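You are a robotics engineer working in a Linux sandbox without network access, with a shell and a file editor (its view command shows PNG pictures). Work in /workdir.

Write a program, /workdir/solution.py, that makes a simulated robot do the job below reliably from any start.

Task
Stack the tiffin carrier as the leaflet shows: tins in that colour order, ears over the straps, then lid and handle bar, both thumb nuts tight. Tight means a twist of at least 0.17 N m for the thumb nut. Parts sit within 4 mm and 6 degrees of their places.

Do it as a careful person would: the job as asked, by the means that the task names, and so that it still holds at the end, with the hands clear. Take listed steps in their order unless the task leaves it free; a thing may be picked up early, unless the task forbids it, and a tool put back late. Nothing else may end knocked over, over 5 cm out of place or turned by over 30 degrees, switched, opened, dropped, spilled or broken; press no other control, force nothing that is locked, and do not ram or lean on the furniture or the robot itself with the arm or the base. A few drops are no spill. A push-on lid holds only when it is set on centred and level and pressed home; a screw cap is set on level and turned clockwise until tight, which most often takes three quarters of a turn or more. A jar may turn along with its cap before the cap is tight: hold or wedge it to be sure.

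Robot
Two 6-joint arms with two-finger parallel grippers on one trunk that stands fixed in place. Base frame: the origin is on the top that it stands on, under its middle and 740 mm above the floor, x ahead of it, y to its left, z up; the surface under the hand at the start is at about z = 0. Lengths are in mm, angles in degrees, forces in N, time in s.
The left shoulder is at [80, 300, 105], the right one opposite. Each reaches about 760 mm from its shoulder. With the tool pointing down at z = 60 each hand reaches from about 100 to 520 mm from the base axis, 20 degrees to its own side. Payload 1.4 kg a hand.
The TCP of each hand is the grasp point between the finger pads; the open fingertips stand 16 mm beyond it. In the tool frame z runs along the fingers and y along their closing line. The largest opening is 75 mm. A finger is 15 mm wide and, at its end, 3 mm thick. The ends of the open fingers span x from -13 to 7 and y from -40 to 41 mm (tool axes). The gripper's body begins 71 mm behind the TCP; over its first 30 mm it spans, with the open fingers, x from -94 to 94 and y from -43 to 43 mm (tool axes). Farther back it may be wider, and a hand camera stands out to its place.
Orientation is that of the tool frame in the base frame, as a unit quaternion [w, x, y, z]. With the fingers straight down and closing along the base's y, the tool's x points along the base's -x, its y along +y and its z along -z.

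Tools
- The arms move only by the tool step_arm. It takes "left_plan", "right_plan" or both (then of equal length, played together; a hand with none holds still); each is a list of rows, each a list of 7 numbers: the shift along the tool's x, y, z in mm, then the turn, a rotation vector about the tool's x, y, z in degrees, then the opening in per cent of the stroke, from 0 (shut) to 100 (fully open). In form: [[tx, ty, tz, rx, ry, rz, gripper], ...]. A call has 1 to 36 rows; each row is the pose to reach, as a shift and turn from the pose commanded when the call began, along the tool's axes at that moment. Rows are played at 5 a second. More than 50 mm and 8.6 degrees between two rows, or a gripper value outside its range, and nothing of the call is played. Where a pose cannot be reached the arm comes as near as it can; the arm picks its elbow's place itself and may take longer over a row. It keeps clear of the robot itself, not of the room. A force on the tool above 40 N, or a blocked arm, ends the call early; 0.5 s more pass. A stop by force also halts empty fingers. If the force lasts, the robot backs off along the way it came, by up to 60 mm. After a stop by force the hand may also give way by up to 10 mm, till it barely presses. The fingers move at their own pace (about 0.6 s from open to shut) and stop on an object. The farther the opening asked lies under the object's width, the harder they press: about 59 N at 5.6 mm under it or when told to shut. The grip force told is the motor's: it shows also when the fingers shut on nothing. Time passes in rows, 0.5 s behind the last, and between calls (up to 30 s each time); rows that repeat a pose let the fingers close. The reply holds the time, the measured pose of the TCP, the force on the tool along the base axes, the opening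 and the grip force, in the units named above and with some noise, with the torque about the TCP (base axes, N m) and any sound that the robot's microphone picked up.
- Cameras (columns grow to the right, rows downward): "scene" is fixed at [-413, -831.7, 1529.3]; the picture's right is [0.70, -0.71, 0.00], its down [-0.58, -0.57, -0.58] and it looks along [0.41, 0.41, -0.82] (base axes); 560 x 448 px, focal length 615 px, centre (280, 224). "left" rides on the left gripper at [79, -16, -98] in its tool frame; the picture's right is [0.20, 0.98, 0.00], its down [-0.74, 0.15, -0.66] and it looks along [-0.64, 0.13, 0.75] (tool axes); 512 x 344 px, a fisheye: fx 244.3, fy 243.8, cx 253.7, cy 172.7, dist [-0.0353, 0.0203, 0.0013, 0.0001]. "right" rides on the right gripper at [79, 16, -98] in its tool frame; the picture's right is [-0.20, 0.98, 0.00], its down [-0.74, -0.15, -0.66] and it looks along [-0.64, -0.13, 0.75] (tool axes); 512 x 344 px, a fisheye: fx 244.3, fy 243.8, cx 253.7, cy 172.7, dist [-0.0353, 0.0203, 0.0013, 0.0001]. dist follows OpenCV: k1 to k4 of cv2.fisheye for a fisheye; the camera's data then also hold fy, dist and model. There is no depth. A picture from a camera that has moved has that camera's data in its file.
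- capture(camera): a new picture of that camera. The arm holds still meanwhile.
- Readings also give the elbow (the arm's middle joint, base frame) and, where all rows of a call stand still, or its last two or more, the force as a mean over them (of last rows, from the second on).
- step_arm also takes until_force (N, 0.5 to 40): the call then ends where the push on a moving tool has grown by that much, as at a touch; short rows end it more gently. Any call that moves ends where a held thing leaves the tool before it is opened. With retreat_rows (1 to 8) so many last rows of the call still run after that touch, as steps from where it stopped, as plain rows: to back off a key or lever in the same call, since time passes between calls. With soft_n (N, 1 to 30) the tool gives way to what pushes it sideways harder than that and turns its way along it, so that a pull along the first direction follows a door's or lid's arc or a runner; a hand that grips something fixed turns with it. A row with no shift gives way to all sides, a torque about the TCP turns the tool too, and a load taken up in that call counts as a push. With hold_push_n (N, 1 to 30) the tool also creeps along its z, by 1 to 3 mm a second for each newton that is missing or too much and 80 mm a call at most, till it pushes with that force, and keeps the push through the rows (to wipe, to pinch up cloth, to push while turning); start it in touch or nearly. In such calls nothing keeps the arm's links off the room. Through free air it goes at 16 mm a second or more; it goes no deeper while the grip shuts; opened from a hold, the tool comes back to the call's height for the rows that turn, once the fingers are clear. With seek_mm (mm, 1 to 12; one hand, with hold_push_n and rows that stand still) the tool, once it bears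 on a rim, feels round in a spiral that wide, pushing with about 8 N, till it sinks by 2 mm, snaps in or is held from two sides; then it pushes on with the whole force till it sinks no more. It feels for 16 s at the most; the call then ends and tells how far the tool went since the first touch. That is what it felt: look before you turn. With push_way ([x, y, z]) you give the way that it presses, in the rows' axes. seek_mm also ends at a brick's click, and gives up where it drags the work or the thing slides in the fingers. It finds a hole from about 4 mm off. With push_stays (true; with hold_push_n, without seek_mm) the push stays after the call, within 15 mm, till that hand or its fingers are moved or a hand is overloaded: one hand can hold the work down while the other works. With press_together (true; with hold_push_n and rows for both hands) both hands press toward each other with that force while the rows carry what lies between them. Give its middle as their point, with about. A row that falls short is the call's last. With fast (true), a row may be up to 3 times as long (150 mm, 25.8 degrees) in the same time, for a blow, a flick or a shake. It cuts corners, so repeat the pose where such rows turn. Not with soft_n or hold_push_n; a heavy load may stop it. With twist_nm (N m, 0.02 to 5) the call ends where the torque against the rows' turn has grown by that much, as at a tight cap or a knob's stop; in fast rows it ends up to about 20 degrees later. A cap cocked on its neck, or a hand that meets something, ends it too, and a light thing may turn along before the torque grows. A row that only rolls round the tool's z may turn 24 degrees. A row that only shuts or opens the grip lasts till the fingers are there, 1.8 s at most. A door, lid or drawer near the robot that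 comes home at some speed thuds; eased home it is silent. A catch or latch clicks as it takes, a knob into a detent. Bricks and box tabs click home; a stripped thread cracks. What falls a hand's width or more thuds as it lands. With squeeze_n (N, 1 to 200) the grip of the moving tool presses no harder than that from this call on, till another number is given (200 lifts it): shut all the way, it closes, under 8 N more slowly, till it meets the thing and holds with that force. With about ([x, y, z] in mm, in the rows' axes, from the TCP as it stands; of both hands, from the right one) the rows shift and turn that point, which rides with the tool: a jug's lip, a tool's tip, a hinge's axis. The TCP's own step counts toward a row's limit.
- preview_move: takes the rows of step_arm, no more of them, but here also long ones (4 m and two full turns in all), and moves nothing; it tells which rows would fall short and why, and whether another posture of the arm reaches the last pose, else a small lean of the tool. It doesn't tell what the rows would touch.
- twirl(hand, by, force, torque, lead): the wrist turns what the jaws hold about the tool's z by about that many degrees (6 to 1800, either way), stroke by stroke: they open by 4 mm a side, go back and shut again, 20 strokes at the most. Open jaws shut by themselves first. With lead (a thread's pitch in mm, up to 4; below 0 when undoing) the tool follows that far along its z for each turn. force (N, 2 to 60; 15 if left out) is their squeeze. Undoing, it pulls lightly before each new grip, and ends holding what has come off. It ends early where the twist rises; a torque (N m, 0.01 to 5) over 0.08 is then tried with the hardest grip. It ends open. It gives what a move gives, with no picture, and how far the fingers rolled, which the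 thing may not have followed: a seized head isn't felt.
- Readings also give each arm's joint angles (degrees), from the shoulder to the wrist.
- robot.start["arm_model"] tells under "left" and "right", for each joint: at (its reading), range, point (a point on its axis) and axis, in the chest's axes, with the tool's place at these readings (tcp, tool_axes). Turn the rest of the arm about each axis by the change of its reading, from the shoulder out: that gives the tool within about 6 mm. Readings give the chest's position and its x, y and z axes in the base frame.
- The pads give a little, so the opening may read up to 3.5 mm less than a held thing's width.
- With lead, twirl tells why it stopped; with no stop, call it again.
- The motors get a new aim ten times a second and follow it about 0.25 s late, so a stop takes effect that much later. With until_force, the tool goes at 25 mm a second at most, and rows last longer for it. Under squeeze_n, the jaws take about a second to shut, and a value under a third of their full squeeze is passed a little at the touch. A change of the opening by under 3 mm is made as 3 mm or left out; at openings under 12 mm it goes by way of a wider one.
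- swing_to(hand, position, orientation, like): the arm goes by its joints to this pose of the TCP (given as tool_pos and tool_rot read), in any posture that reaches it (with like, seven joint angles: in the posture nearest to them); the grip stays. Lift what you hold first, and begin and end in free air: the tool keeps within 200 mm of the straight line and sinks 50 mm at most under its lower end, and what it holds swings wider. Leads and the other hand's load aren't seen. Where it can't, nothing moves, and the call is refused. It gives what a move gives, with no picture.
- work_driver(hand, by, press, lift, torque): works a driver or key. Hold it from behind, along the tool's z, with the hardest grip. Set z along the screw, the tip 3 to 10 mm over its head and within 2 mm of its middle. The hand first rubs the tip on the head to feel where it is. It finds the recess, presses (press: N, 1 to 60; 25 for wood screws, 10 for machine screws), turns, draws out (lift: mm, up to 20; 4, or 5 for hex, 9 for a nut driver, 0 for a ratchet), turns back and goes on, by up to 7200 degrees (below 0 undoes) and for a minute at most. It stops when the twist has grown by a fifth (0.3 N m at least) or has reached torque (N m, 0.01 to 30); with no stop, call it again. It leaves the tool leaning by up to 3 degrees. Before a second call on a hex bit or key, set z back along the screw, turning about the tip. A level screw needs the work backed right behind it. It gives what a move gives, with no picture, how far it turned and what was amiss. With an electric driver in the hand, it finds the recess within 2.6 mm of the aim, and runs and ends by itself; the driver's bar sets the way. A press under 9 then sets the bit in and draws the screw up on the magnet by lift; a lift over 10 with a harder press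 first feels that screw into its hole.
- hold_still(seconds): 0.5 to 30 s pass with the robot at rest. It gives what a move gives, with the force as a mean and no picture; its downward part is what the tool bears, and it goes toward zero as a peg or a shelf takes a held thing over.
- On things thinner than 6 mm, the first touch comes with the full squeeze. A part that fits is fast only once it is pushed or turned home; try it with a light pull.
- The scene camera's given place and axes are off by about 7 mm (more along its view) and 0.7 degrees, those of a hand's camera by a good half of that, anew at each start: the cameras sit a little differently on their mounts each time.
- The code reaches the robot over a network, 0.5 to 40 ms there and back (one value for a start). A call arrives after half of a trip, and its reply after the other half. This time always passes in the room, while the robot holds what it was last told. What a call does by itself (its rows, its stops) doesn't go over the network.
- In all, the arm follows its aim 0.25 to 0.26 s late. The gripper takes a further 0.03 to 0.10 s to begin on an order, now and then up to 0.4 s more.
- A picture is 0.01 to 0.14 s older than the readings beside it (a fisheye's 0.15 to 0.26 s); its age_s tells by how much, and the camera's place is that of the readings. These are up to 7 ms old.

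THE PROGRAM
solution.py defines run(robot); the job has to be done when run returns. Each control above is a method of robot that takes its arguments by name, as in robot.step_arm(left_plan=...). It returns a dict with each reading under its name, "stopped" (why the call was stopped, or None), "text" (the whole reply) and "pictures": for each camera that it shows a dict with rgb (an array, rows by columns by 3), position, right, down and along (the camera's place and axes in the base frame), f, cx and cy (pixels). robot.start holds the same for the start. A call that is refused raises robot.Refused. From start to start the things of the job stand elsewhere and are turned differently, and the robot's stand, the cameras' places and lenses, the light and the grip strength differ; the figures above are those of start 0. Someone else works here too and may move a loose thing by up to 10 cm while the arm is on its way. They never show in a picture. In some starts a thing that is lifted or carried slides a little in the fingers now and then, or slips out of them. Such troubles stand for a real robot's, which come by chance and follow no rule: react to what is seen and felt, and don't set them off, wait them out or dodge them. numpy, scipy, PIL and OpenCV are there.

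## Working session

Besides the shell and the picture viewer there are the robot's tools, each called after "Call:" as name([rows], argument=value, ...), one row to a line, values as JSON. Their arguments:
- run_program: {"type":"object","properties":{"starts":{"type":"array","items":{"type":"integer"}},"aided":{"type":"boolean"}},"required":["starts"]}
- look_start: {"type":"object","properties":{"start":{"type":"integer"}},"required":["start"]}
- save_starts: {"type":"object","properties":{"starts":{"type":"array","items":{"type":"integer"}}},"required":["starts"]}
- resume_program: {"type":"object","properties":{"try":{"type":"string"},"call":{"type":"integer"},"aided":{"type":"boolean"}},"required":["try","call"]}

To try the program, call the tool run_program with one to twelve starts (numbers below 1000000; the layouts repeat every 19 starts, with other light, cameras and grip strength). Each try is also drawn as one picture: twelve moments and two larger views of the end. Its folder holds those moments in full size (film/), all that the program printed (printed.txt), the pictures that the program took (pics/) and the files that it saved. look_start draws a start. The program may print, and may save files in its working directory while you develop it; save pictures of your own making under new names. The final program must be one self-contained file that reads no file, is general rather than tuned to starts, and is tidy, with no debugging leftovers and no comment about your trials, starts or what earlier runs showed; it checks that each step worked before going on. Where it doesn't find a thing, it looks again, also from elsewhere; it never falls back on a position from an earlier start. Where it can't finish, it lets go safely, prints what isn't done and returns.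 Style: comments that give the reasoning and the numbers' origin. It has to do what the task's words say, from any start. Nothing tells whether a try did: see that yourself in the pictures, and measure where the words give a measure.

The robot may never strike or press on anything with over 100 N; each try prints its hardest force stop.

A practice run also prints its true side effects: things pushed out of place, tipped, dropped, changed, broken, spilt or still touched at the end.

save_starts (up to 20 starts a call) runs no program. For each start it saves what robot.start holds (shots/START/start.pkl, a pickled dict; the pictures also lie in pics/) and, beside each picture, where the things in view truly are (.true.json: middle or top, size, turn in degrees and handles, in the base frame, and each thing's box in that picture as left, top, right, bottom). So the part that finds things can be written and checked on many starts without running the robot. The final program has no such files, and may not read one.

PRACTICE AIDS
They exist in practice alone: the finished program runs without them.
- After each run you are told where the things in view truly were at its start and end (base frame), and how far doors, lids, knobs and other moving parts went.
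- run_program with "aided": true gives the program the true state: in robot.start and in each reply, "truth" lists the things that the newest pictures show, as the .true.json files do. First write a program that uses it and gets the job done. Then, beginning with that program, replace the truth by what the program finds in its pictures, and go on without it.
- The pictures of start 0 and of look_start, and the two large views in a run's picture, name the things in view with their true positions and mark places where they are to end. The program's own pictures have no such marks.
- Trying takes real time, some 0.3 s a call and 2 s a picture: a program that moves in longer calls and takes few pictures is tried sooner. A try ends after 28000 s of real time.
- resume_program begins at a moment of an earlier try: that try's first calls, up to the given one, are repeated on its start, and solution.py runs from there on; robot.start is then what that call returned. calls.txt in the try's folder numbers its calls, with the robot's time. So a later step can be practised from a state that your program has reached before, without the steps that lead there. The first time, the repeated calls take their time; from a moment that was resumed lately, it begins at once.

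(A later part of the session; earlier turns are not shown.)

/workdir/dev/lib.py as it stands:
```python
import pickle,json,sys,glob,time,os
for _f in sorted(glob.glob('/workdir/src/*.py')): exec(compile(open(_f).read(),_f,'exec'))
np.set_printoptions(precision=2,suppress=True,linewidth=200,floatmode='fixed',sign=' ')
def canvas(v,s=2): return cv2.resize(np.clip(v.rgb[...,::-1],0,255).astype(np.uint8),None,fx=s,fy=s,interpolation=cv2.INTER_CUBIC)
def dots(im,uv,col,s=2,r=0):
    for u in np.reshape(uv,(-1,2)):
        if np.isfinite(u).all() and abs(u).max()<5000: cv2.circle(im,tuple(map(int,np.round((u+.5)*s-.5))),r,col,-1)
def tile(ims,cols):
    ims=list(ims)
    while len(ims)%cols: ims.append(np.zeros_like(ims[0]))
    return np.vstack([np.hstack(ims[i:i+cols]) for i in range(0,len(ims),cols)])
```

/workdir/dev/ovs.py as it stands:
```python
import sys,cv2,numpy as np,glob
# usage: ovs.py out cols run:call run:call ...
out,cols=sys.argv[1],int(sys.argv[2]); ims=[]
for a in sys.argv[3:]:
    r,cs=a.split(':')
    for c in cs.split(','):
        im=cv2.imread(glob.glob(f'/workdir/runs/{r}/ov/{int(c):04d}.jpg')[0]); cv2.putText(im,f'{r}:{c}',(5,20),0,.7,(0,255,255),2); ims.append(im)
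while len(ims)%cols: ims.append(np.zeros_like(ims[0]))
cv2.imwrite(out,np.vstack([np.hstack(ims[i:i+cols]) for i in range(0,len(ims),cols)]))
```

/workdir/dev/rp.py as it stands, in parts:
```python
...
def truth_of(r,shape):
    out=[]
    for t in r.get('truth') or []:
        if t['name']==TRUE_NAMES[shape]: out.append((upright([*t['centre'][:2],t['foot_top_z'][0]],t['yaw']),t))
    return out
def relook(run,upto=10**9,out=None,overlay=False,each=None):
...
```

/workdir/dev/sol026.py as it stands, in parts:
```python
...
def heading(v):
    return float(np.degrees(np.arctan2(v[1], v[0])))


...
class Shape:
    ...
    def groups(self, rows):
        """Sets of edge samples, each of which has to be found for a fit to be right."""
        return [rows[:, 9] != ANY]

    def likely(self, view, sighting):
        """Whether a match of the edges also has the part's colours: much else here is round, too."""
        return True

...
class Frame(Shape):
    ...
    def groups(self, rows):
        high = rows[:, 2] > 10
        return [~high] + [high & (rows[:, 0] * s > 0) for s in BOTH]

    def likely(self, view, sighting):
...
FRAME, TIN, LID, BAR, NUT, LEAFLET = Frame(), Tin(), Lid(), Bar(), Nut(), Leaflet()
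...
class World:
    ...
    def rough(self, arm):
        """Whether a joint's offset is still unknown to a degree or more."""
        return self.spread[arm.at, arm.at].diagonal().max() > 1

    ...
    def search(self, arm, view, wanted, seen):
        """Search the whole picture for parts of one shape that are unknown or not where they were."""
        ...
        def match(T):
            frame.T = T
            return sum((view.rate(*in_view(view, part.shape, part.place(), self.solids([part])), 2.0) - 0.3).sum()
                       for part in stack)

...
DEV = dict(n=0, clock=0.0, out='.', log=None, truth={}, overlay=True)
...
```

```bash
cd /workdir; python3 - <<'EOF'
import re
L=open('/tmp/r26/10.txt').read().split('\n')
for i,l in enumerate(L):
    m=re.match(r'(\d+) \S+\s+seen (.*)',l)
    if m and int(m.group(1))>880:
        rel=[x for x in L[i-4:i] if 'REL' in x][-1]; d=[x for x in L[i-9:i] if 'dipped' in x][-1]
        print(m.group(1),re.search(r'dipped (\[.*?\])',d).group(1),'seen',m.group(2),'err',re.search(r'est-true (\[.*?\])',rel).group(1),'true',re.search(r' true (\[.*?\])',rel).group(1),re.search(r'tilt \d+',rel).group(0),re.search(r'fr .*',rel).group(0))
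    if 'SETBACK' in l: print(l[:100])
EOF
rm -f /tmp/a.jpg; python3 dev/ovs.py /tmp/a.jpg 2 026_start10:929,937;
```

```text
624 540s SETBACK the tin doesn't go on ['stack_tin', 'mate']
906 [0.00 0.00] seen [ 0.50  0.57 -0.29] err [-1.60  0.40 -0.30] true [ 70.70   0.10 180.00] tilt 1 fr [-0.03 -0.11 -0.03 -0.13 -0.14 -0.17]
937 [-0.64  0.38] seen [ 0.17  1.04 -0.35] err [-1.10  0.40 -0.30] true [ 69.80   0.60 180.00] tilt 1 fr [-0.06 -0.07 -0.11 -0.20 -0.16 -0.18]
953 [-0.64  0.34] seen [ 0.15  0.53 -0.31] err [-2.00  0.30 -0.30] true [ 70.70   0.10 180.00] tilt 1 fr [-0.06 -0.14 -0.16 -0.20 -0.20 -0.18]
996 [ 0.62 -0.58] seen [-0.06  0.14 -0.19] err [-1.80  0.90 -0.20] true [ 70.30  -0.80 180.00] tilt 1 fr [-0.09 -0.20 -0.11 -0.20 -0.18 -0.15]
1031 [ 0.80 -0.63] seen [ 0.96 -0.85 -0.13] err [-1.80  0.30 -0.10] true [ 71.20  -1.20 180.00] tilt 2 fr [-0.11 -0.09 -0.09 -0.19 -0.04 -0.19]
1064 [-1.00  0.71] seen [ 0.25  0.50 -0.41] err [-1.90  0.30 -0.40] true [ 70.70   0.10 180.00] tilt 1 fr [-0.20 -0.08  0.04 -0.12 -0.07 -0.14]
1081 [-1.06  0.78] seen [ 1.86  1.81 -0.20] err [-2.10  0.20 -0.20] true [ 72.40   1.50 180.00] tilt 2 fr [-0.20  0.07 -0.03 -0.20 -0.20 -0.12]
1096 [-1.06  0.78] seen [-0.09  1.00 -0.30] err [-1.20  0.40 -0.30] true [ 69.80   0.60 180.00] tilt 1 fr [-0.19  0.09  0.15 -0.20 -0.18 -0.13]
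1102 [-1.13  0.67] seen [-0.90  0.48 -0.85] err [-2.00 -0.10  0.10] true [ 69.80   0.60 179.00] tilt 0 fr [-0.19  0.09  0.15 -0.20 -0.18 -0.13]
1139 [-1.40  1.10] seen [-1.23  0.70 -0.87] err [-1.50 -0.30  0.10] true [ 68.90   1.00 179.00] tilt 1 fr [-0.20 -0.00  0.16 -0.16 -0.07 -0.11]
1167 [ 0.34 -0.60] seen [ 0.98 -0.39 -0.52] err [-1.20 -0.50 -0.50] true [ 70.70   0.10 180.00] tilt 2 fr [-0.20  0.12  0.27 -0.13 -0.06 -0.15]
1183 [-0.21 -0.58] seen [ 1.34 -0.85 -0.42] err [-1.30  0.40 -0.40] true [ 71.20  -1.20 180.00] tilt 2 fr [-0.19 -0.09  0.34 -0.09  0.04 -0.13]
1216 [-0.21 -0.58] seen [ 1.11 -0.04 -0.45] err [-1.90  0.30 -0.40] true [ 71.60  -0.30 180.00] tilt 1 fr [-0.20  0.09  0.25 -0.11 -0.09 -0.17]
1242 [-0.21 -0.58] seen [ 1.20  0.32 -0.39] err [-2.20 -0.30 -0.40] true [ 72.00   0.60 180.00] tilt 1 fr [-0.20  0.02 -0.05 -0.20 -0.17 -0.13]
1258 [-0.21 -0.58] seen [ 0.85 -0.33 -0.35] err [-2.10  0.00 -0.40] true [ 71.60  -0.30 180.00] tilt 1 fr [-0.20  0.01 -0.06 -0.19 -0.07 -0.06]
1281 [-0.27 -0.61] seen [ 0.24 -0.26 -0.30] err [-1.40  0.60 -0.30] true [ 70.30  -0.80 180.00] tilt 0 fr [-0.20  0.03 -0.10 -0.20 -0.13 -0.15]
1282 1108s SETBACK the thumb nut doesn't go on ['screw_on', 'mate']
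1337 [0.00 0.00] seen [ 0.76  0.24 -6.43] err [ 0.90  0.20 -1.40] true [ 68.40   0.10 175.00] tilt 0 fr [-0.03  0.13 -0.12 -0.17 -0.10 -0.08]
1342 1180s SETBACK the thumb nut isn't to be seen in the hand ['screw_on', 'lower', 'watch']
1397 [0.00 0.00] seen [0.98 0.02 0.04] err [-2.10  0.30  0.00] true [ 71.60  -0.30 180.00] tilt 1 fr [ 0.03  0.15 -0.17 -0.20 -0.06 -0.16]
1416 [-0.27 -0.32] seen [1.43 0.09 0.08] err [-1.70  0.40  0.10] true [ 71.60  -0.30 180.00] tilt 1 fr [-0.02  0.15 -0.19 -0.20 -0.06 -0.20]
1425 [-0.27 -0.32] seen [-1.07 -0.19 -0.71] err [-1.00 -0.20  0.30] true [ 68.40   0.10 179.00] tilt 1 fr [-0.02  0.15 -0.19 -0.20 -0.07 -0.20]
1436 [-0.12 -0.27] seen [0.11 0.19 0.01] err [-1.20 -0.30  0.00] true [ 69.80   0.60 180.00] tilt 1 fr [-0.02  0.15 -0.18 -0.17  0.00 -0.19]
1450 [-0.46 -0.96] seen [-0.19 -0.98  0.18] err [-1.10 -0.60  0.20] true [ 69.40  -0.30 180.00] tilt 1 fr [-0.03  0.15 -0.17 -0.17 -0.12 -0.19]
1481 [0.80 1.20] seen [0.22 2.41 0.29] err [-1.10 -0.50  0.30] true [ 69.70   2.80 180.00] tilt 2 fr [-0.05  0.24 -0.20 -0.13 -0.19 -0.17]
1505 [0.80 1.20] seen [0.48 2.17 0.33] err [-1.40  0.60  0.30] true [ 70.20   1.50 180.00] tilt 2 fr [-0.05  0.18 -0.20 -0.03 -0.03 -0.09]
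1520 [0.70 1.07] seen [2.09 0.34 0.25] err [-1.20  0.60  0.30] true [ 71.60  -0.30 180.00] tilt 2 fr [-0.05  0.17 -0.18 -0.20  0.01 -0.13]
1536 [0.70 1.07] seen [2.00 1.00 0.52] err [-1.70  0.30  0.50] true [ 72.00   0.60 180.00] tilt 2 fr [-0.05  0.14 -0.19 -0.20 -0.02 -0.11]
1542 [0.70 1.07] seen [1.72 0.87 0.28] err [-1.10 -0.30  0.30] true [ 71.10   1.00 180.00] tilt 2 fr [-0.05  0.14 -0.19 -0.20 -0.02 -0.11]
1552 [0.52 0.99] seen [0.68 0.83 0.43] err [-1.70  0.60  0.40] true [ 70.70   0.10 180.00] tilt 2 fr [-0.05  0.11 -0.19 -0.18  0.03 -0.11]
1586 [-1.00 -1.27] seen [-1.06 -1.00  0.49] err [-1.20  1.10  0.50] true [ 68.50  -2.20 180.00] tilt 2 fr [-0.09 -0.06 -0.18 -0.18 -0.08 -0.19]
1608 [-0.25 -0.01] seen [ 0.90 -0.16  0.39] err [-1.90  0.90  0.40] true [ 71.20  -1.20 180.00] tilt 2 fr [-0.14 -0.00 -0.15 -0.15 -0.02 -0.19]
1627 [-0.32  0.08] seen [1.47 0.23 0.29] err [-1.80  0.40  0.30] true [ 71.60  -0.30 180.00] tilt 2 fr [-0.15 -0.00 -0.17 -0.16  0.00 -0.16]
1643 [-0.32  0.08] seen [3.06 0.56 0.24] err [-1.00  1.20  0.20] true [ 72.50  -0.70 180.00] tilt 2 fr [-0.16  0.04 -0.18 -0.20 -0.04 -0.17]
1656 [-0.32  0.08] seen [1.05 0.69 0.15] err [-1.10  0.50  0.20] true [ 70.70   0.10 180.00] tilt 2 fr [-0.16  0.09 -0.19 -0.13 -0.13 -0.16]
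1657 1444s SETBACK the thumb nut doesn't go on ['screw_on', 'mate']
1706 [0.00 0.00] seen [-0.40 -0.38 -0.74] err [-1.30 -0.00  0.30] true [ 69.40  -0.30 179.00] tilt 2 fr [-0.02  0.08 -0.02 -0.14 -0.06 -0.07]
1747 [0.20 0.56] seen [ 1.57  0.76 -0.24] err [-1.10 -0.30 -0.20] true [ 71.10   1.00 180.00] tilt 2 fr [-0.09  0.21 -0.20 -0.19 -0.17 -0.19]
1769 [0.20 0.56] seen [ 0.92  2.63 -0.00] err [-1.40  2.50 -0.00] true [ 70.70   0.10 180.00] tilt 3 fr [-0.12  0.10 -0.15 -0.17 -0.03 -0.15]
1790 [0.20 0.56] seen [ 0.68  0.01 -0.00] err [-0.80  1.70 -0.00] true [ 69.80  -1.70 180.00] tilt 2 fr [-0.15  0.08 -0.11 -0.20 -0.17 -0.14]
1803 [0.04 0.72] seen [ 0.11  1.05 -0.19] err [-1.30  2.70 -0.20] true [ 69.80  -1.70 180.00] tilt 2 fr [-0.15  0.08 -0.12 -0.18 -0.13 -0.14]
1820 [-0.31 -1.37] seen [-0.71 -2.91  0.57] err [-2.30  1.00  0.60] true [ 69.90  -3.90 180.00] tilt 3 fr [-0.15  0.18 -0.15 -0.18 -0.05 -0.15]
1837 [-0.31 -1.37] seen [-0.58 -2.35  0.82] err [-3.10 -0.30  0.80] true [ 70.70  -2.10 180.00] tilt 3 fr [-0.19  0.18 -0.14 -0.14 -0.10 -0.18]
1865 [-0.26 -1.26] seen [ 0.27 -0.83  0.70] err [-2.60  0.20  0.70] true [ 71.20  -1.20 180.00] tilt 3 fr [-0.20  0.16 -0.10 -0.15 -0.12 -0.19]
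1888 [-0.48 -1.45] seen [ 0.08 -1.17  0.53] err [-2.70 -0.10  0.50] true [ 71.20  -1.20 180.00] tilt 3 fr [-0.18  0.13 -0.07 -0.20 -0.11 -0.19]
1919 [-0.24  0.35] seen [1.10 0.75 0.91] err [-2.60 -0.00  0.90] true [ 72.00   0.60 180.00] tilt 4 fr [-0.19  0.15 -0.05 -0.18 -0.20 -0.09]
1926 [-0.27  0.33] seen [-0.59  0.04  0.74] err [-3.00 -0.20  0.70] true [ 70.70   0.10 180.00] tilt 3 fr [-0.19  0.15 -0.05 -0.19 -0.20 -0.08]
1969 [-0.74 -1.35] seen [ 1.28 -0.60  0.82] err [-2.90  0.00  0.80] true [ 72.50  -0.70 180.00] tilt 3 fr [-0.20  0.32 -0.19 -0.20 -0.04 -0.10]
2011 [-0.74 -1.35] seen [-0.63 -1.61  1.02] err [-3.30 -0.40  1.00] true [ 71.20  -1.20 180.00] tilt 2 fr [-0.20  0.04 -0.20 -0.16 -0.15 -0.15]
2025 [0.53 1.66] seen [2.06 2.60 1.00] err [-2.40  0.10  1.00] true [ 72.90   2.40 180.00] tilt 3 fr [-0.19  0.04 -0.20 -0.17 -0.05 -0.17]
2048 [0.53 1.66] seen [1.09 1.55 0.95] err [-3.00 -0.00  1.00] true [ 72.40   1.50 180.00] tilt 2 fr [-0.20 -0.01 -0.12 -0.09 -0.13 -0.11]
2080 [0.01 0.53] seen [-0.01  0.80  1.06] err [-2.80 -0.20  1.10] true [ 71.10   1.00 180.00] tilt 2 fr [-0.20 -0.04 -0.18 -0.20 -0.01 -0.16]
2081 1790s SETBACK the thumb nut doesn't go on ['screw_on', 'mate']
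2150 [0.00 0.00] seen [0.55 0.11 0.15] err [-1.70 -0.10  0.10] true [ 70.70   0.10 180.00] tilt 1 fr [-0.10  0.02 -0.14 -0.19 -0.07 -0.19]
2157 [-0.27  0.85] seen [ 0.32  0.05 -0.03] err [-1.90 -0.10 -0.00] true [ 70.70   0.10 180.00] tilt 1 fr [-0.10  0.08 -0.14 -0.20 -0.08 -0.19]
2164 [-0.31  0.96] seen [ 0.71 -0.10  0.00] err [-1.50 -0.30  0.00] true [ 70.70   0.10 180.00] tilt 1 fr [-0.10  0.07 -0.14 -0.20 -0.08 -0.19]
2189 [-0.31  0.96] seen [ 0.77  0.05 -0.15] err [-1.40 -0.20 -0.20] true [ 70.70   0.10 180.00] tilt 1 fr [-0.11  0.12 -0.14 -0.15  0.06 -0.10]
2204 [-0.31  0.96] seen [-0.13  0.45 -0.11] err [-1.40 -0.20 -0.10] true [ 69.80   0.60 180.00] tilt 1 fr [-0.11  0.12 -0.14 -0.10  0.05 -0.09]
2233 [ 0.14 -1.10] seen [ 1.89 -1.08 -0.16] err [-1.20 -0.80 -0.20] true [ 71.60  -0.30 180.00] tilt 1 fr [-0.15  0.08 -0.17 -0.16 -0.03 -0.14]
2255 [ 0.14 -1.10] seen [ 0.95 -0.70 -0.16] err [-0.80  0.10 -0.20] true [ 70.30  -0.80 180.00] tilt 0 fr [-0.17  0.04 -0.19 -0.16 -0.10 -0.16]
2263 [-0.01 -1.03] seen [ 1.12 -0.79 -0.05] err [-1.90 -0.50 -0.00] true [ 71.60  -0.30 180.00] tilt 1 fr [-0.17 -0.10 -0.20 -0.04 -0.10 -0.17]
2272 [-0.07 -1.02] seen [ 0.43  0.03 -0.15] err [-1.70 -0.10 -0.20] true [ 70.70   0.10 180.00] tilt 1 fr [-0.17 -0.06 -0.20 -0.06 -0.12 -0.17]
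2284 1970s SETBACK the thumb nut isn't to be seen in the hand ['screw_on', 'mate', 'watch']
2342 2040s SETBACK the thumb nut isn't to be seen in the hand ['screw_on', 'mate', 'watch']
2384 2097s SETBACK the thumb nut isn't to be seen in the hand ['screw_on', 'mate', 'watch']
```

View /tmp/a.jpg

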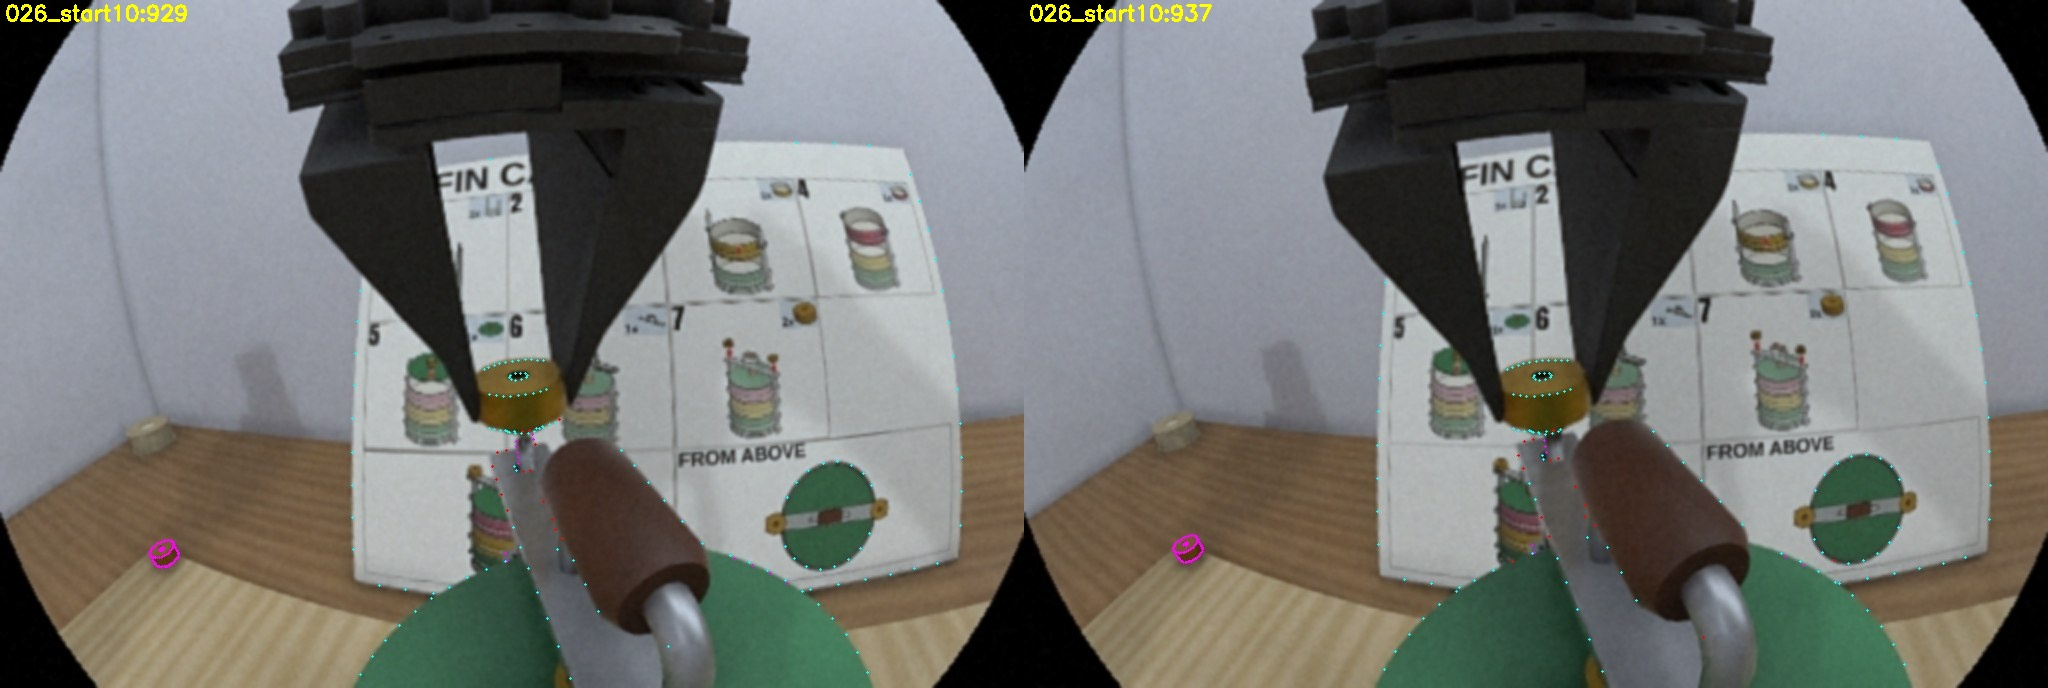

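```bash
cd /workdir; ls dev; grep -l seek_mm dev/*.py; grep -c seek runs/0*/calls.txt | grep -v ":0"; tail -n1 /tmp/r26/*.txt | cut -c1-100; cat > dev/dips.py <<'EOF'
import re,sys
L=open(sys.argv[1]).read().split('\n'); lo,hi=int(sys.argv[2]),int(sys.argv[3])
for i,l in enumerate(L):
    m=re.match(r'(\d+) \S+\s+seen (.*)',l)
    if m and lo<=int(m.group(1))<=hi:
        rel=[x for x in L[i-4:i] if 'REL' in x]; d=[x for x in L[i-12:i] if 'dipped' in x][-1]
        fe=[x for x in L[i-4:i] if 'frame err' in x]
        print(m.group(1),re.search(r'dipped (\[.*?\])',d).group(1),'seen',m.group(2),re.sub(r' fr .*','',rel[-1]).strip()[4:] if rel else '', 'FR', re.search(r'frame err (.*) tilt',fe[-1]).group(1) if fe else '')
    if ('SETBACK' in l or 'CHECKP' in l) and lo<=int(l.split()[0])<=hi: print(l[:100])
EOF
python3 dev/dips.py /tmp/r26/13.txt 0 1500 | cut -c1-190 | awk 'NR<14 || NR%5==0 || /SETB|CHECK/'
```

```text
S.json
a.png
b.png
b_shapes_old.py
build.sh
camT.pkl
camdata.pkl
camdata2.pkl
camfit.py
ed.py
errfit.py
errfit2.py
errfit3.py
fake.py
fric.py
harness.py
lg.sh
lib.py
ov.py
ov0.png
ov12.png
ov18.png
ov2.py
ov6.png
ovc.py
ovs.py
plot.py
reach.py
resume.txt
rp.py
shapecal.py
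shapes_fit.py
sheet.py
sol026.py
t.py
t1.py
t10.py
t11.py
t12.py
t2.py
t3.py
t4.py
t5.py
t6.py
t7.py
t8.py
t9.py
toy.py
vis0.py
x1.py
x2.py
x3.py
x4.py
x5.py
x6.py
x7.py
x_common.py
y1.py
y2.py
y3.py
y4.py
==> /tmp/r26/10.txt <==
2384 2097s thumb nut ([481.2, 319.2, 9.1], -85.0, 0.9)

==> /tmp/r26/2.txt <==
1625 1316s   seen [ 0.56 -0.36 -5.39  0.54  0.35 -7.68]

==> /tmp/r26/3.txt <==
1312 1334s thumb nut ([381.2, 269.3, 20.0], 45.3, 153.2)

==> /tmp/r26/8.txt <==
527 558s dipped [-0.02  0.01] [ 0.73 -0.52  1.32  0.72 -1.72  0.43] [-2.3, -2.1, 1.2]Traceback (most recent call last):
  File "/workdir/dev/dips.py", line 2, in <module>
    L=open(sys.argv[1]).read().split('\n'); lo,hi=int(sys.argv[2]),int(sys.argv[3])
      ~~~~^^^^^^^^^^^^^
FileNotFoundError: [Errno 2] No such file or directory: '/tmp/r26/13.txt'
```

```bash
cd /workdir; sleep 100; python3 dev/dips.py /tmp/r26/2.txt 0 1700 | cut -c1-190 | awk 'NR<12 || NR%4==0 || /SETB|CHECK/'; echo; python3 dev/dips.py /tmp/r26/10.txt 0 830 | cut -c1-190 | awk 'NR<7 || NR%4==0 || /SETB|CHECK/'
```

```text
46 89s CHECKPOINT 1
50 98s CHECKPOINT 2
125 165s SETBACK the frame isn't where it was ['stack_tin', 'mate', 'watch']
165 [0.00 0.00] seen [  0.51   0.67 -11.03   0.56  -0.81  -7.59] tin est-true [-0.40 -0.70  0.80] yaw -0.4 true [  0.80   0.60 158.00] 1 tilt 1 0 FR [-6.30 -1.20  0.40] yaw -0.1
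175 [0.00 0.00] seen [ 0.30 -0.10 -8.09  0.32 -0.44 -5.91] tin est-true [-0.40  0.50  0.70] yaw 0.1 true [  0.60  -0.80 144.00] 0 tilt 1 0 FR [-6.20 -1.20  0.30] yaw -0.4
191 242s CHECKPOINT 3
216 [0.00 0.00] seen [ 0.33  0.40 -6.99  0.30 -0.15 -9.88] tin est-true [0.20 0.10 0.70] yaw -0.2 true [ -0.00   0.00 159.00] 0 tilt 1 0 FR [-6.30 -1.60  0.40] yaw -0.2
225 [0.00 0.00] seen [  0.76  -0.19  -7.81   0.70   0.22 -11.81] tin est-true [-0.10  0.80  0.90] yaw 0.2 true [  0.60  -0.80 141.00] 0 tilt 2 0 FR [-6.40 -1.80  0.30] yaw -0.4
239 290s CHECKPOINT 4
324 [0.00 0.00] seen [ 2.26 -0.15  0.81  2.14 -5.78  0.79] tin est-true [ 0.00 -3.20 -0.10] yaw 7.6 true [  2.20   0.40 169.00] -10 tilt 2 0 FR [-6.00 -1.00  0.60] yaw -1.0
341 [-0.04  0.03] seen [ 1.44  0.89 -3.96  1.42  0.92 -6.36] tin est-true [ 0.00 -3.80 -0.10] yaw 8.0 true [  1.30   4.80 163.00] -8 tilt 2 0 FR [-6.00 -0.80  0.70] yaw -0.8
382 [0.00 0.00] seen [1.55 0.46 0.39 1.55 0.82 0.69] tin est-true [-0.40 -3.50  0.20] yaw 8.2 true [  1.90   4.00 152.00] -8 tilt 1 0 FR [-5.90 -0.60  0.80] yaw -1.0
717 [ 0.37 -0.81] seen [1.68 2.16 0.88 1.67 0.85 0.63] tin est-true [ 0.30 -3.10 -0.50] yaw 7.5 true [  1.40   4.80 153.00] -8 tilt 3 0 FR [-8.10 -0.50 -0.20] yaw -0.8
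1057 [ 0.37 -0.81] seen [1.63 3.03 0.04 1.61 1.28 0.67] tin est-true [-0.10 -2.40 -0.90] yaw 7.3 true [  1.70   4.70 153.00] -8 tilt 2 0 FR [-11.90  -1.10  -0.20] yaw -1.4
1397 [ 0.37 -0.81] seen [1.65 4.39 0.25 1.63 2.55 0.77] tin est-true [-0.40 -0.90 -0.80] yaw 7.2 true [  2.00   4.60 153.00] -8 tilt 3 0 FR [-14.90  -2.30  -0.20] yaw -1.4
1553 1250s SETBACK the tin doesn't go on ['stack_tin', 'mate']
1641 1331s CHECKPOINT 5
1690 1377s CHECKPOINT 6

30 58s CHECKPOINT 1
34 67s CHECKPOINT 2
65 [0.00 0.00] seen [-0.73  1.43 -8.74 -0.72  1.64 -6.48] tin est-true [-1.70 -0.30  2.50] yaw -1.1 true [  0.90   1.80 158.00] 1 tilt 2 0 FR [ 2.80  0.20 -0.30] yaw 0.7
76 [0.00 0.00] seen [ 0.55 -0.65  4.68  0.56 -0.83  3.01] tin est-true [-1.20  0.10  2.50] yaw -0.9 true [  1.80  -0.90 153.00] 1 tilt 1 0 FR [ 1.60  0.90 -0.50] yaw 0.7
84 [-0.34  0.26] seen [-0.99  1.09 -9.37 -0.95  0.72 -6.12] tin est-true [-2.40  0.40  3.00] yaw -0.8 true [  1.30   0.40 141.00] 1 tilt 2 0 FR [ 2.40  1.00 -0.60] yaw 0.6
99 133s CHECKPOINT 3
154 [0.47 0.02] seen [-0.62 -0.03  1.97 -0.62 -0.02  2.32] tin est-true [-1.50  0.30  2.20] yaw -2.0 true [  0.90  -0.50 168.00] 2 tilt 2 0 FR [-0.10  3.70 -0.60] yaw 0.5
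203 [ 0.61 -0.03] seen [-0.42  0.04  2.20 -0.42 -0.22  2.03] tin est-true [-1.80  1.60  2.20] yaw -2.1 true [  1.30  -1.80 168.00] 2 tilt 2 0 FR [ 0.40  3.20 -1.50] yaw 0.3
252 [ 0.52 -0.10] seen [-0.62 -0.96 -3.73 -0.65 -1.47 -6.69] tin est-true [-0.70  0.90  1.90] yaw -2.2 true [ -0.00  -2.20 161.00] 2 tilt 2 0 FR [ 0.00  2.70 -0.40] yaw -0.1
291 [-0.07  0.54] seen [-0.19  0.44  2.06 -0.19  0.56  2.33] tin est-true [-1.10  0.90  1.90] yaw -2.0 true [  0.90  -0.50 152.00] 2 tilt 0 0 FR [-0.30  3.00 -0.00] yaw -0.3
323 [ 1.74 -0.69] seen [ 0.14 -1.07  2.10  0.14 -1.39  2.27] tin est-true [-1.20  0.50  0.90] yaw -2.1 true [  1.30  -1.80 153.00] 2 tilt 1 0 FR [ 0.00  3.10 -0.90] yaw -0.3
494 [ 2.78 -0.21] seen [ 0.22 -1.11  2.75  0.22 -0.28  2.03] tin est-true [-1.20  1.00  1.10] yaw -1.7 true [  1.40  -1.80 153.00] 2 tilt 1 0 FR [-0.60  2.70 -0.80] yaw -0.0
623 [2.79 0.11] seen [-0.07 -1.21  2.28 -0.07 -0.10  1.94] tin est-true [-1.50  1.00  0.80] yaw -2.5 true [  1.40  -1.80 153.00] 3 tilt 2 0 FR [-0.80  2.30 -0.80] yaw 0.1
624 540s SETBACK the tin doesn't go on ['stack_tin', 'mate']
701 615s CHECKPOINT 4
753 665s CHECKPOINT 5
787 700s CHECKPOINT 6
828 740s CHECKPOINT 7
```

```bash
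cd /workdir; head -22 runs/026_start18/dev.txt | cut -c1-200; tail -11 runs/026_start18/dev.txt | cut -c1-200;  ls runs/026_start18/ov | head -30 | tr '\n' ' '
```

```text
8 12s look r 1.7 tin0:0.91/135/3 | 
11 20s look r 1.4 tin0:0.80/132/1 | 
14 28s look r 1.7 tin0:0.82/158/4 lid3:0.99/76/0 | 
17 34s look r 1.1 tin1:0.92/142/1 | 
20 39s look r 2.2 lid3:0.98/46/1 tin0:0.92/107/2 tin1:0.89/88/3 lea5:1.00/63/2 | 
24 50s look l 1.3 tin1:0.99/158/5 | 
27 56s look l 1.6 tin1:0.87/122/3 tin2:0.91/158/1 bar6:0.97/77/0 nut7:0.98/53/0 nut8:0.95/66/0 | 
30 63s look l 1.5 tin2:0.99/108/5 tin1:0.79/158/5 bar6:1.00/65/0 lea5:1.00/44/1 | 
34 80s look r 1.1 tin0:0.77/20/4 tin1:0.91/146/1 lid3:1.00/27/4 tin2:0.91/158/1 bar6:1.00/29/1 | 
38 99s look l 0.3 nut7:0.88/66/3 nut8:0.91/66/1 | 
39 101s SETBACK the frame is nowhere to be seen ['survey', 'find']
44 114s look r 0.9 tin1:0.98/85/3 tin0:0.84/36/1 lid3:0.95/76/2 lea5:1.00/59/2 fra4:0.72/181/16 | 
47 118s look r 0.5 tin1:0.99/85/0 lid3:0.97/76/3 tin0:0.62/30/3 fra4:0.78/177/2 lea5:0.98/59/5 | 
47 118s SETBACK a straight move lies beyond the arm's reach ['survey', 'glide', 'line']
49 121s SETBACK a straight move lies beyond the arm's reach ['survey', 'glide', 'line']
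51 124s SETBACK a straight move lies beyond the arm's reach ['survey', 'glide', 'line']
53 127s SETBACK a straight move lies beyond the arm's reach ['survey', 'glide', 'line']
55 130s SETBACK a straight move lies beyond the arm's reach ['survey', 'glide', 'line']
57 133s SETBACK a straight move lies beyond the arm's reach ['survey', 'glide', 'line']
60 140s CHECKPOINT 1
60 140s right stand [-7.29 -0.08  3.00 -0.08 -0.07  0.37] off [ 0.53 -0.30 -0.44 -3.85 -1.20  0.55] bend [0.00 0.04 0.05 0.33 0.70 0.48] cam [  81.75   18.67 -103.42] +- [0.71 1.09 1.39] fr [-0.00 -0.
60 140s left stand [14.66 -4.23 -1.91  0.35 -0.37  0.21] off [ 0.30 -0.23  0.03  2.09  1.23  0.59] bend [0.00 0.04 0.07 0.31 0.57 0.50] cam [ 79.69 -16.42 -99.60] +- [1.12 1.71 2.65] fr [-0.03 -0.05 -
60 140s right stand [-7.29 -0.08  3.00 -0.08 -0.07  0.37] off [ 0.53 -0.30 -0.44 -3.85 -1.20  0.55] bend [0.00 0.04 0.05 0.33 0.70 0.48] cam [  81.75   18.67 -103.42] +- [0.71 1.09 1.39] fr [-0.00 -0.
60 140s left stand [14.66 -4.23 -1.91  0.35 -0.37  0.21] off [ 0.30 -0.23  0.03  2.09  1.23  0.59] bend [0.00 0.04 0.07 0.31 0.57 0.50] cam [ 79.69 -16.42 -99.60] +- [1.12 1.71 2.65] fr [-0.03 -0.05 -
60 140s tin ([385.1, -342.3, 9.8], 90.3, 0.0)
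60 140s tin ([362.1, 39.3, 9.6], 86.9, 0.0)
60 140s tin ([194.0, 66.4, 10.8], 85.5, 0.0)
60 140s lid ([221.8, -389.4, 10.7], -0.0, 0.0)
60 140s frame ([281.9, -148.7, -0.7], 102.9, 0.1)
60 140s leaflet ([487.5, -141.8, 0.5], 0.5, 0.0)
60 140s handle bar ([277.5, 175.1, 10.2], 175.5, 0.4)
60 140s thumb nut ([261.4, 261.8, 5.2], 80.7, 48.4)
60 140s thumb nut ([374.6, 234.9, 6.0], -0.0, 1.8)
0008.jpg 0011.jpg 0014.jpg 0017.jpg 0020.jpg 0024.jpg 0027.jpg 0030.jpg 0034.jpg 0038.jpg 0044.jpg 0047.jpg 
```

```bash
cd /workdir; rm -f /tmp/a.jpg; python3 dev/ovs.py /tmp/a.jpg 2 026_start18:8,17,20,34; python3 -c "
import cv2; im=cv2.imread('/tmp/a.jpg'); cv2.imwrite('/tmp/a.jpg',cv2.resize(im,None,fx=.6,fy=.6))"
```

```text
(no output)
```

View /tmp/a.jpg

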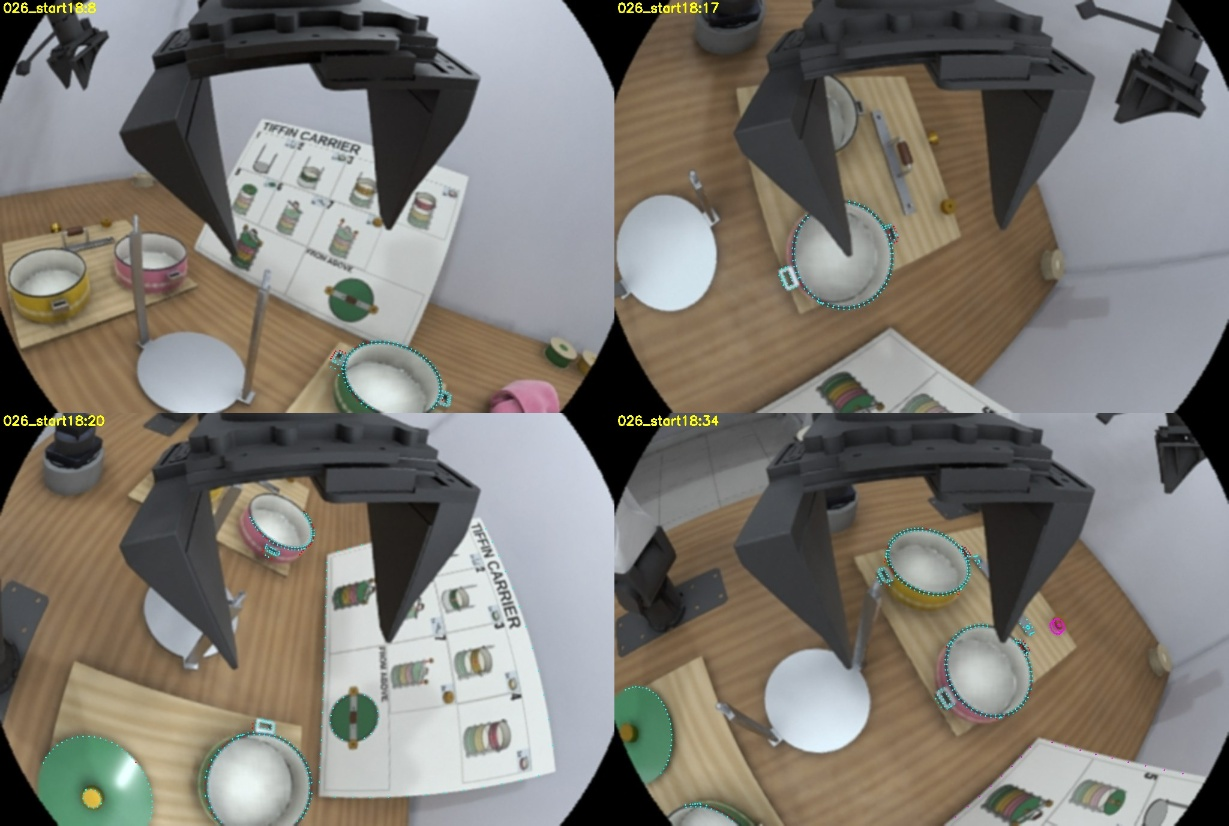

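```bash
cd /workdir; export OMP_NUM_THREADS=1 OPENBLAS_NUM_THREADS=1; cat > /tmp/t.py <<'EOF'
exec(open('/workdir/dev/lib.py').read()); exec(open('/workdir/dev/rp.py').read())
_wo=work_out
def work_out(view,shape,T,b):
    s=_wo(view,shape,T,b)
    if shape is FRAME: print(DEV['n'],T[:3,3],'->',s.T[:3,3],round(heading(s.T[:3,0])),s.count,round(s.share,2),[(int(s.found[g].sum()),int(g.sum())) for g in shape.groups(s.rows)] if s.count else '', s.count and shape.likely(view,s))
    return s
W,calls=relook('026_start18',47,each=lambda W,a,seen,i,r: print(i,'rough',W.rough(a),[p.name for p in seen]))
print(truth_of(calls[34][2],FRAME))
EOF
python3 /tmp/t.py | cut -c1-200; tail -qn1 /tmp/r26/*.txt | cut -c1-60
```

```text
8 rough True ['tin']
11 rough True ['tin']
14 rough True ['tin', 'lid']
17 rough True ['tin']
20 [ 291.14 -153.01    0.00] -> [ 291.82 -147.85   -6.78] 103 84 0.77 [(30, 33), (38, 50), (1, 1)] False
20 [ 411.14 -340.51    0.00] -> [ 405.28 -353.98    1.97] 128 76 0.44 [(2, 7), (0, 0), (32, 69)] False
20 rough False ['lid', 'tin', 'tin', 'leaflet']
24 rough True ['tin']
27 rough False ['tin', 'tin', 'handle bar', 'thumb nut', 'thumb nut']
30 [ 373.15   31.11    0.00] -> [ 376.70   29.59    3.43] 110 169 0.14 [(17, 26), (9, 78), (23, 65)] False
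30 [ 183.15   58.61    0.00] -> [180.82  55.85  -4.25] 1 132 0.09 [(14, 24), (2, 41), (45, 67)] False
30 rough False ['tin', 'tin', 'handle bar', 'leaflet']
34 [ 278.70 -147.10    0.00] -> [ 278.19 -146.03   -5.97] 137 136 0.54 [(47, 57), (42, 79), (0, 0)] True
34 [ 366.20   67.90    0.00] -> [367.39  82.25  -6.01] 139 83 0.28 [(14, 16), (17, 67), (0, 0)] False
34 rough False ['tin', 'tin', 'lid', 'tin', 'handle bar']
38 rough False ['thumb nut', 'thumb nut']
44 [ 279.74 -149.05    0.00] -> [ 281.83 -149.84   -6.56] 103 181 0.73 [(58, 65), (38, 39), (56, 77)] True
44 rough False ['tin', 'tin', 'lid', 'leaflet', 'frame']
47 rough False ['tin', 'lid', 'tin', 'frame', 'leaflet']
[(array([[  -0.22,   -0.97,    0.00,  274.00],
       [   0.97,   -0.22,    0.00, -149.00],
       [   0.00,    0.00,    1.00,    0.00],
       [   0.00,    0.00,    0.00,    1.00]]), {'name': 'tiffin carrier frame', 'centre': [274.0, -149.0, 86.0], 'size': [153.0, 126.0, 173.0], 'yaw': 103.0, 'tilt': 0, 'foot_top_z': [0.0, 173.0]})]
2384 2097s thumb nut ([481.2, 319.2, 9.1], -85.0, 0.9)
2179 1857s set down [171.38  75.36   8.34] -0.0
933 806s order [0.99 1.00 1.00]
2525 2592s thumb nut ([313.7, -129.6, 164.5], 113.4, 0.2)
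1312 1334s thumb nut ([381.2, 269.3, 20.0], 45.3, 153.2)
1999 2270s thumb nut ([256.9, -73.9, 164.1], 19.1, 0.3)
```

```bash
cd /workdir; python3 dev/dips.py /tmp/r26/8.txt 0 1700 | cut -c1-170 | awk 'NR<9 || NR%5==0 || /SETB|CHECK/'; echo; python3 dev/dips.py /tmp/r26/13.txt 0 3300 | cut -c1-170 | awk 'NR<7 || NR%7==0 || /SETB|CHECK/';  echo; python3 dev/dips.py /tmp/r26/16.txt 0 3300 | cut -c1-170 | awk 'NR<7 || NR%5==0 || /SETB|CHECK/'
```

```text
38 78s CHECKPOINT 1
42 86s CHECKPOINT 2
60 109s SETBACK the tin isn't to be seen in the hand ['stack_tin', 'mate', 'watch']
100 161s SETBACK the right arm stopped (stopped in row 5 (right hand): the held thing left the tool;
186 236s SETBACK the tin isn't to be seen in the hand ['stack_tin', 'mate', 'watch']
228 [0.00 0.00] seen [-1.29  1.77 -9.82 -1.26  1.99 -7.44] tin est-true [-0.30  0.90  1.50] yaw -2.1 true [ -1.00   1.00 158.00] 2 tilt 1 0 FR [-3.60 -3.30  0.40] yaw 0.2
237 [0.00 0.00] seen [-0.98 -0.49  2.05 -0.98 -0.70  1.78] tin est-true [-1.00  1.40  1.60] yaw -1.9 true [  0.10  -2.00 152.00] 2 tilt 1 0 FR [-3.80 -3.10 -0.20] yaw 0.1
244 [0.01 0.23] seen [-0.89 -0.45  1.48 -0.88  0.19  2.05] tin est-true [-0.90  0.80  1.50] yaw -2.3 true [  0.00  -1.00 152.00] 2 tilt 1 0 FR [-3.80 -2.80 -0.50] yaw 0.3
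262 [-0.04  0.43] seen [0.51 0.49 2.82 0.51 0.39 3.16] tin est-true [-0.50  1.30  2.70] yaw -2.0 true [  1.00  -1.00 152.00] 2 tilt 2 0 FR [-4.30 -2.70 -1.10] yaw 0.2
371 398s SETBACK the frame isn't where it was ['stack_tin', 'mate', 'watch']
397 438s SETBACK the right arm stopped (stopped in row 4 (right hand): the held thing left the tool;
471 507s CHECKPOINT 3
497 [0.00 0.00] seen [-0.11 -0.02 -6.68 -0.13 -0.31 -9.04] tin est-true [-0.20  0.80  2.20] yaw 2.9 true [  0.00  -1.00 158.00] -3 tilt 1 0 FR [-4.80 -2.80 -0.80] yaw 0.2
555 [-0.15 -0.09] seen [ 0.59 -0.15  2.05  0.59 -1.55  1.94] tin est-true [-0.40 -0.80  1.70] yaw 2.4 true [  1.00   0.00 152.00] -3 tilt 1 0 FR [-5.10 -1.80 -0.60] yaw 0
610 [-0.73 -0.40] seen [-0.38 -0.33  1.75 -0.38  0.73  0.84] tin est-true [-0.40 -0.80  1.00] yaw 2.4 true [ -0.00   1.00 152.00] -2 tilt 0 0 FR [-4.70 -2.00 -0.50] yaw 0
664 [-1.55 -0.84] seen [ 0.65  0.48  1.71  0.64 -1.08  1.48] tin est-true [-0.30 -1.40  1.30] yaw 2.3 true [  1.00   1.00 152.00] -3 tilt 0 0 FR [-4.50 -1.90 -0.30] yaw 0
676 678s SETBACK the tin doesn't go on ['stack_tin', 'mate']
741 744s CHECKPOINT 4
821 [ 0.22 -0.24] seen [0.12 0.91 1.35 0.12 0.34 1.51] tin est-true [-0.90  1.40  1.10] yaw -4.2 true [  1.00  -1.00 152.00] 4 tilt 2 0 FR [-4.50 -3.10  0.20] yaw -0.1
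973 [-0.14 -0.45] seen [ 0.71  0.26  1.01  0.71 -0.42  1.13] tin est-true [0.70 0.70 0.80] yaw -4.3 true [ -0.00  -1.00 152.00] 4 tilt 3 0 FR [-5.10 -3.30  0.60] yaw -0.9
1055 [-1.03 -0.48] seen [ 1.38  0.01  0.71  1.38 -0.58  0.98] tin est-true [0.50 0.50 0.60] yaw -3.2 true [  0.90  -1.10 152.00] 3 tilt 3 0 FR [-4.70 -3.30  0.80] yaw -1.
1083 1012s SETBACK the tin doesn't go on ['stack_tin', 'mate']
1133 [0.00 0.00] seen [ 0.84  1.12  0.98  0.83 -0.35  0.77] tin est-true [-0.20  0.50  0.60] yaw 3.4 true [  1.00  -0.10 152.00] -4 tilt 1 0 FR [-5.70 -2.70  0.80] yaw -0
1185 [-0.81 -0.82] seen [ 0.84 -0.26  1.02  0.82  2.00  0.54] tin est-true [-0.20  0.90 -0.50] yaw 3.9 true [  1.00  -0.10 153.00] -3 tilt 1 0 FR [-5.30 -1.70  0.90] yaw 
1286 1183s CHECKPOINT 5
1318 1217s CHECKPOINT 6
1331 1233s SETBACK a straight move lies beyond the arm's reach ['put_bar', 'bring', 'take', 'glide',
1400 1309s CHECKPOINT 7
1475 [0.00 0.00] seen [-0.51 -0.53 -0.83] thumb est-true [ 0.80  0.60 -0.80] yaw -10.2 true [ 67.30  -1.00 180.00] -41 tilt 1 0 FR [-5.40 -0.70  1.00] yaw -0.3
1638 1719s CHECKPOINT 8
1681 1784s SETBACK the thumb nut isn't where it was ['screw_on', 'bring', 'take']

65 142s CHECKPOINT 1
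92 186s CHECKPOINT 2
157 [0.00 0.00] seen [-0.43  0.30 -9.41 -0.35  0.40 -4.63] tin est-true [-1.50  0.50  1.10] yaw 4.0 true [  0.90  -0.40 160.00] -4 tilt 4 0 FR [-3.90 -3.00 -0.10] yaw -1.
168 [0.00 0.00] seen [-0.23 -0.82  1.98 -0.22 -1.29  1.15] tin est-true [-1.70  0.50  1.30] yaw 3.2 true [  1.50  -1.70 152.00] -3 tilt 2 0 FR [-3.70 -1.80 -1.10] yaw -0.
177 [-0.05  0.11] seen [-0.84 -0.43  2.18 -0.84  0.02  2.05] tin est-true [-1.80  0.10  1.80] yaw 2.8 true [  0.90  -0.40 152.00] -3 tilt 1 0 FR [-3.50 -1.20 -1.20] yaw -
185 [0.27 0.27] seen [-0.64 -0.66  2.31 -0.64 -0.54  2.32] tin est-true [-1.70  1.90  1.00] yaw 3.0 true [  1.10  -2.60 153.00] -3 tilt 1 0 FR [-3.30 -1.60 -1.30] yaw -0.
194 [0.51 0.38] seen [-1.07  0.44  2.47 -1.07  0.04  2.59] tin est-true [-2.00  0.60  1.20] yaw 3.2 true [  0.90  -0.40 153.00] -3 tilt 1 0 FR [-3.40 -0.90 -1.40] yaw -0.
589 [1.24 0.36] seen [-2.59 -0.43  3.79 -2.58 -1.52  3.86] tin est-true [-3.50 -0.80  2.50] yaw 2.5 true [  1.00  -0.30 153.00] -2 tilt 2 0 FR [-3.50  3.40 -2.40] yaw 0.1
883 804s SETBACK the tin doesn't go on ['stack_tin', 'mate']
948 [0.00 0.00] seen [-1.58  0.41 -8.02 -1.52  0.94 -4.11] tin est-true [-2.70  0.70  3.00] yaw 2.8 true [  1.00  -0.20 159.00] -3 tilt 3 0 FR [-10.10   6.20  -1.60] yaw 
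1112 [ 0.94 -0.14] seen [-1.30 -0.41  3.80 -1.25 -3.84  3.86] tin est-true [-2.90  0.90  2.50] yaw 2.4 true [  1.70  -3.20 153.00] -1 tilt 2 0 FR [-11.70   7.30  -2.70] y
1308 [1.01 0.07] seen [-2.30 -0.23  3.80 -2.26 -3.35  2.95] tin est-true [-3.20  0.10  2.10] yaw 3.3 true [  1.00  -2.00 153.00] -2 tilt 1 0 FR [-11.30   8.20  -1.90] yaw
1332 1168s SETBACK the tin doesn't go on ['stack_tin', 'mate']
1394 1236s CHECKPOINT 3
1467 [0.00 0.00] seen [-0.55 -0.41 -8.27 -0.51  0.27 -5.27] tin est-true [-1.70  0.60  2.30] yaw -1.3 true [  1.00  -1.00 159.00] 1 tilt 4 0 FR [-14.50   9.30  -0.60] yaw
1546 [2.47 0.30] seen [-0.24  0.65  1.95 -0.24  0.37  2.19] tin est-true [-1.30  1.40  1.80] yaw -1.9 true [  1.00  -1.00 152.00] 2 tilt 1 0 FR [-14.60   9.30  -0.30] yaw
2025 [2.65 0.33] seen [ 0.05 -1.44  1.62  0.07  0.90  2.20] tin est-true [-0.90  0.60  0.60] yaw -2.0 true [  1.00  -1.00 153.00] 1 tilt 2 0 FR [-14.70   9.60  -0.10] yaw
2169 1842s SETBACK the tin doesn't go on ['stack_tin', 'mate']

27 48s CHECKPOINT 1
31 57s CHECKPOINT 2
134 144s SETBACK the frame isn't where it was ['stack_tin', 'mate', 'watch']
256 [0.00 0.00] seen [-11.74  -3.93   5.33  -9.32   2.33  30.18] tin est-true [-4.20  2.70  3.90] yaw 0.3 true [ -7.20  -3.60 182.00] -3 tilt 11 1 FR [ 1.90 -0.80 -3.70] 
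341 [0.02 0.02] seen [-11.40  -7.56   2.23  -8.39  -5.46  30.71] tin est-true [-2.80  0.30  5.70] yaw -1.9 true [ -8.10  -6.60 179.00] 1 tilt 14 1 FR [ 1.40  0.90 -4.30] 
426 [0.02 0.02] seen [ -8.44  -7.32  -2.44  -4.42 -11.03  30.30] tin est-true [0.60 0.00 3.20] yaw -0.4 true [ -8.20  -9.00 179.00] 2 tilt 15 1 FR [ 0.90  0.40 -4.10] yaw
513 445s SETBACK the frame isn't where it was ['stack_tin', 'mate', 'watch']
674 [-0.04  0.04] seen [ 5.45  2.23  3.51  5.51 -0.54  0.47] tin est-true [-1.60  0.30  3.10] yaw -9.8 true [  7.20   0.50 167.00] 11 tilt 2 1 FR [ 0.90 -3.30 -2.70] yaw 
798 [ 0.24 -0.12] seen [ 3.54  0.46  3.76  3.56 -1.44  1.79] tin est-true [-2.10  1.40  3.90] yaw -9.2 true [  5.70  -2.00 167.00] 10 tilt 2 2 FR [ 1.00 -3.40 -2.70] yaw 
914 [ 0.24 -0.12] seen [  3.43   5.48 -11.96   4.13  -6.99 -17.97] tin est-true [0.30 3.00 3.10] yaw -9.8 true [  3.70  -3.90 150.00] 15 tilt 3 0 FR [-0.20 -5.70 -0.50] y
916 779s SETBACK the frame isn't where it was ['stack_tin', 'mate', 'watch']
959 832s SETBACK the frame isn't where it was ['stack_tin', 'mate', 'watch']
```

```bash
cd /workdir; rm -f /tmp/a.jpg; python3 dev/ovs.py /tmp/a.jpg 2 026_start8:228,497 026_start13:157 026_start10:154
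```

```text
(no output)
```

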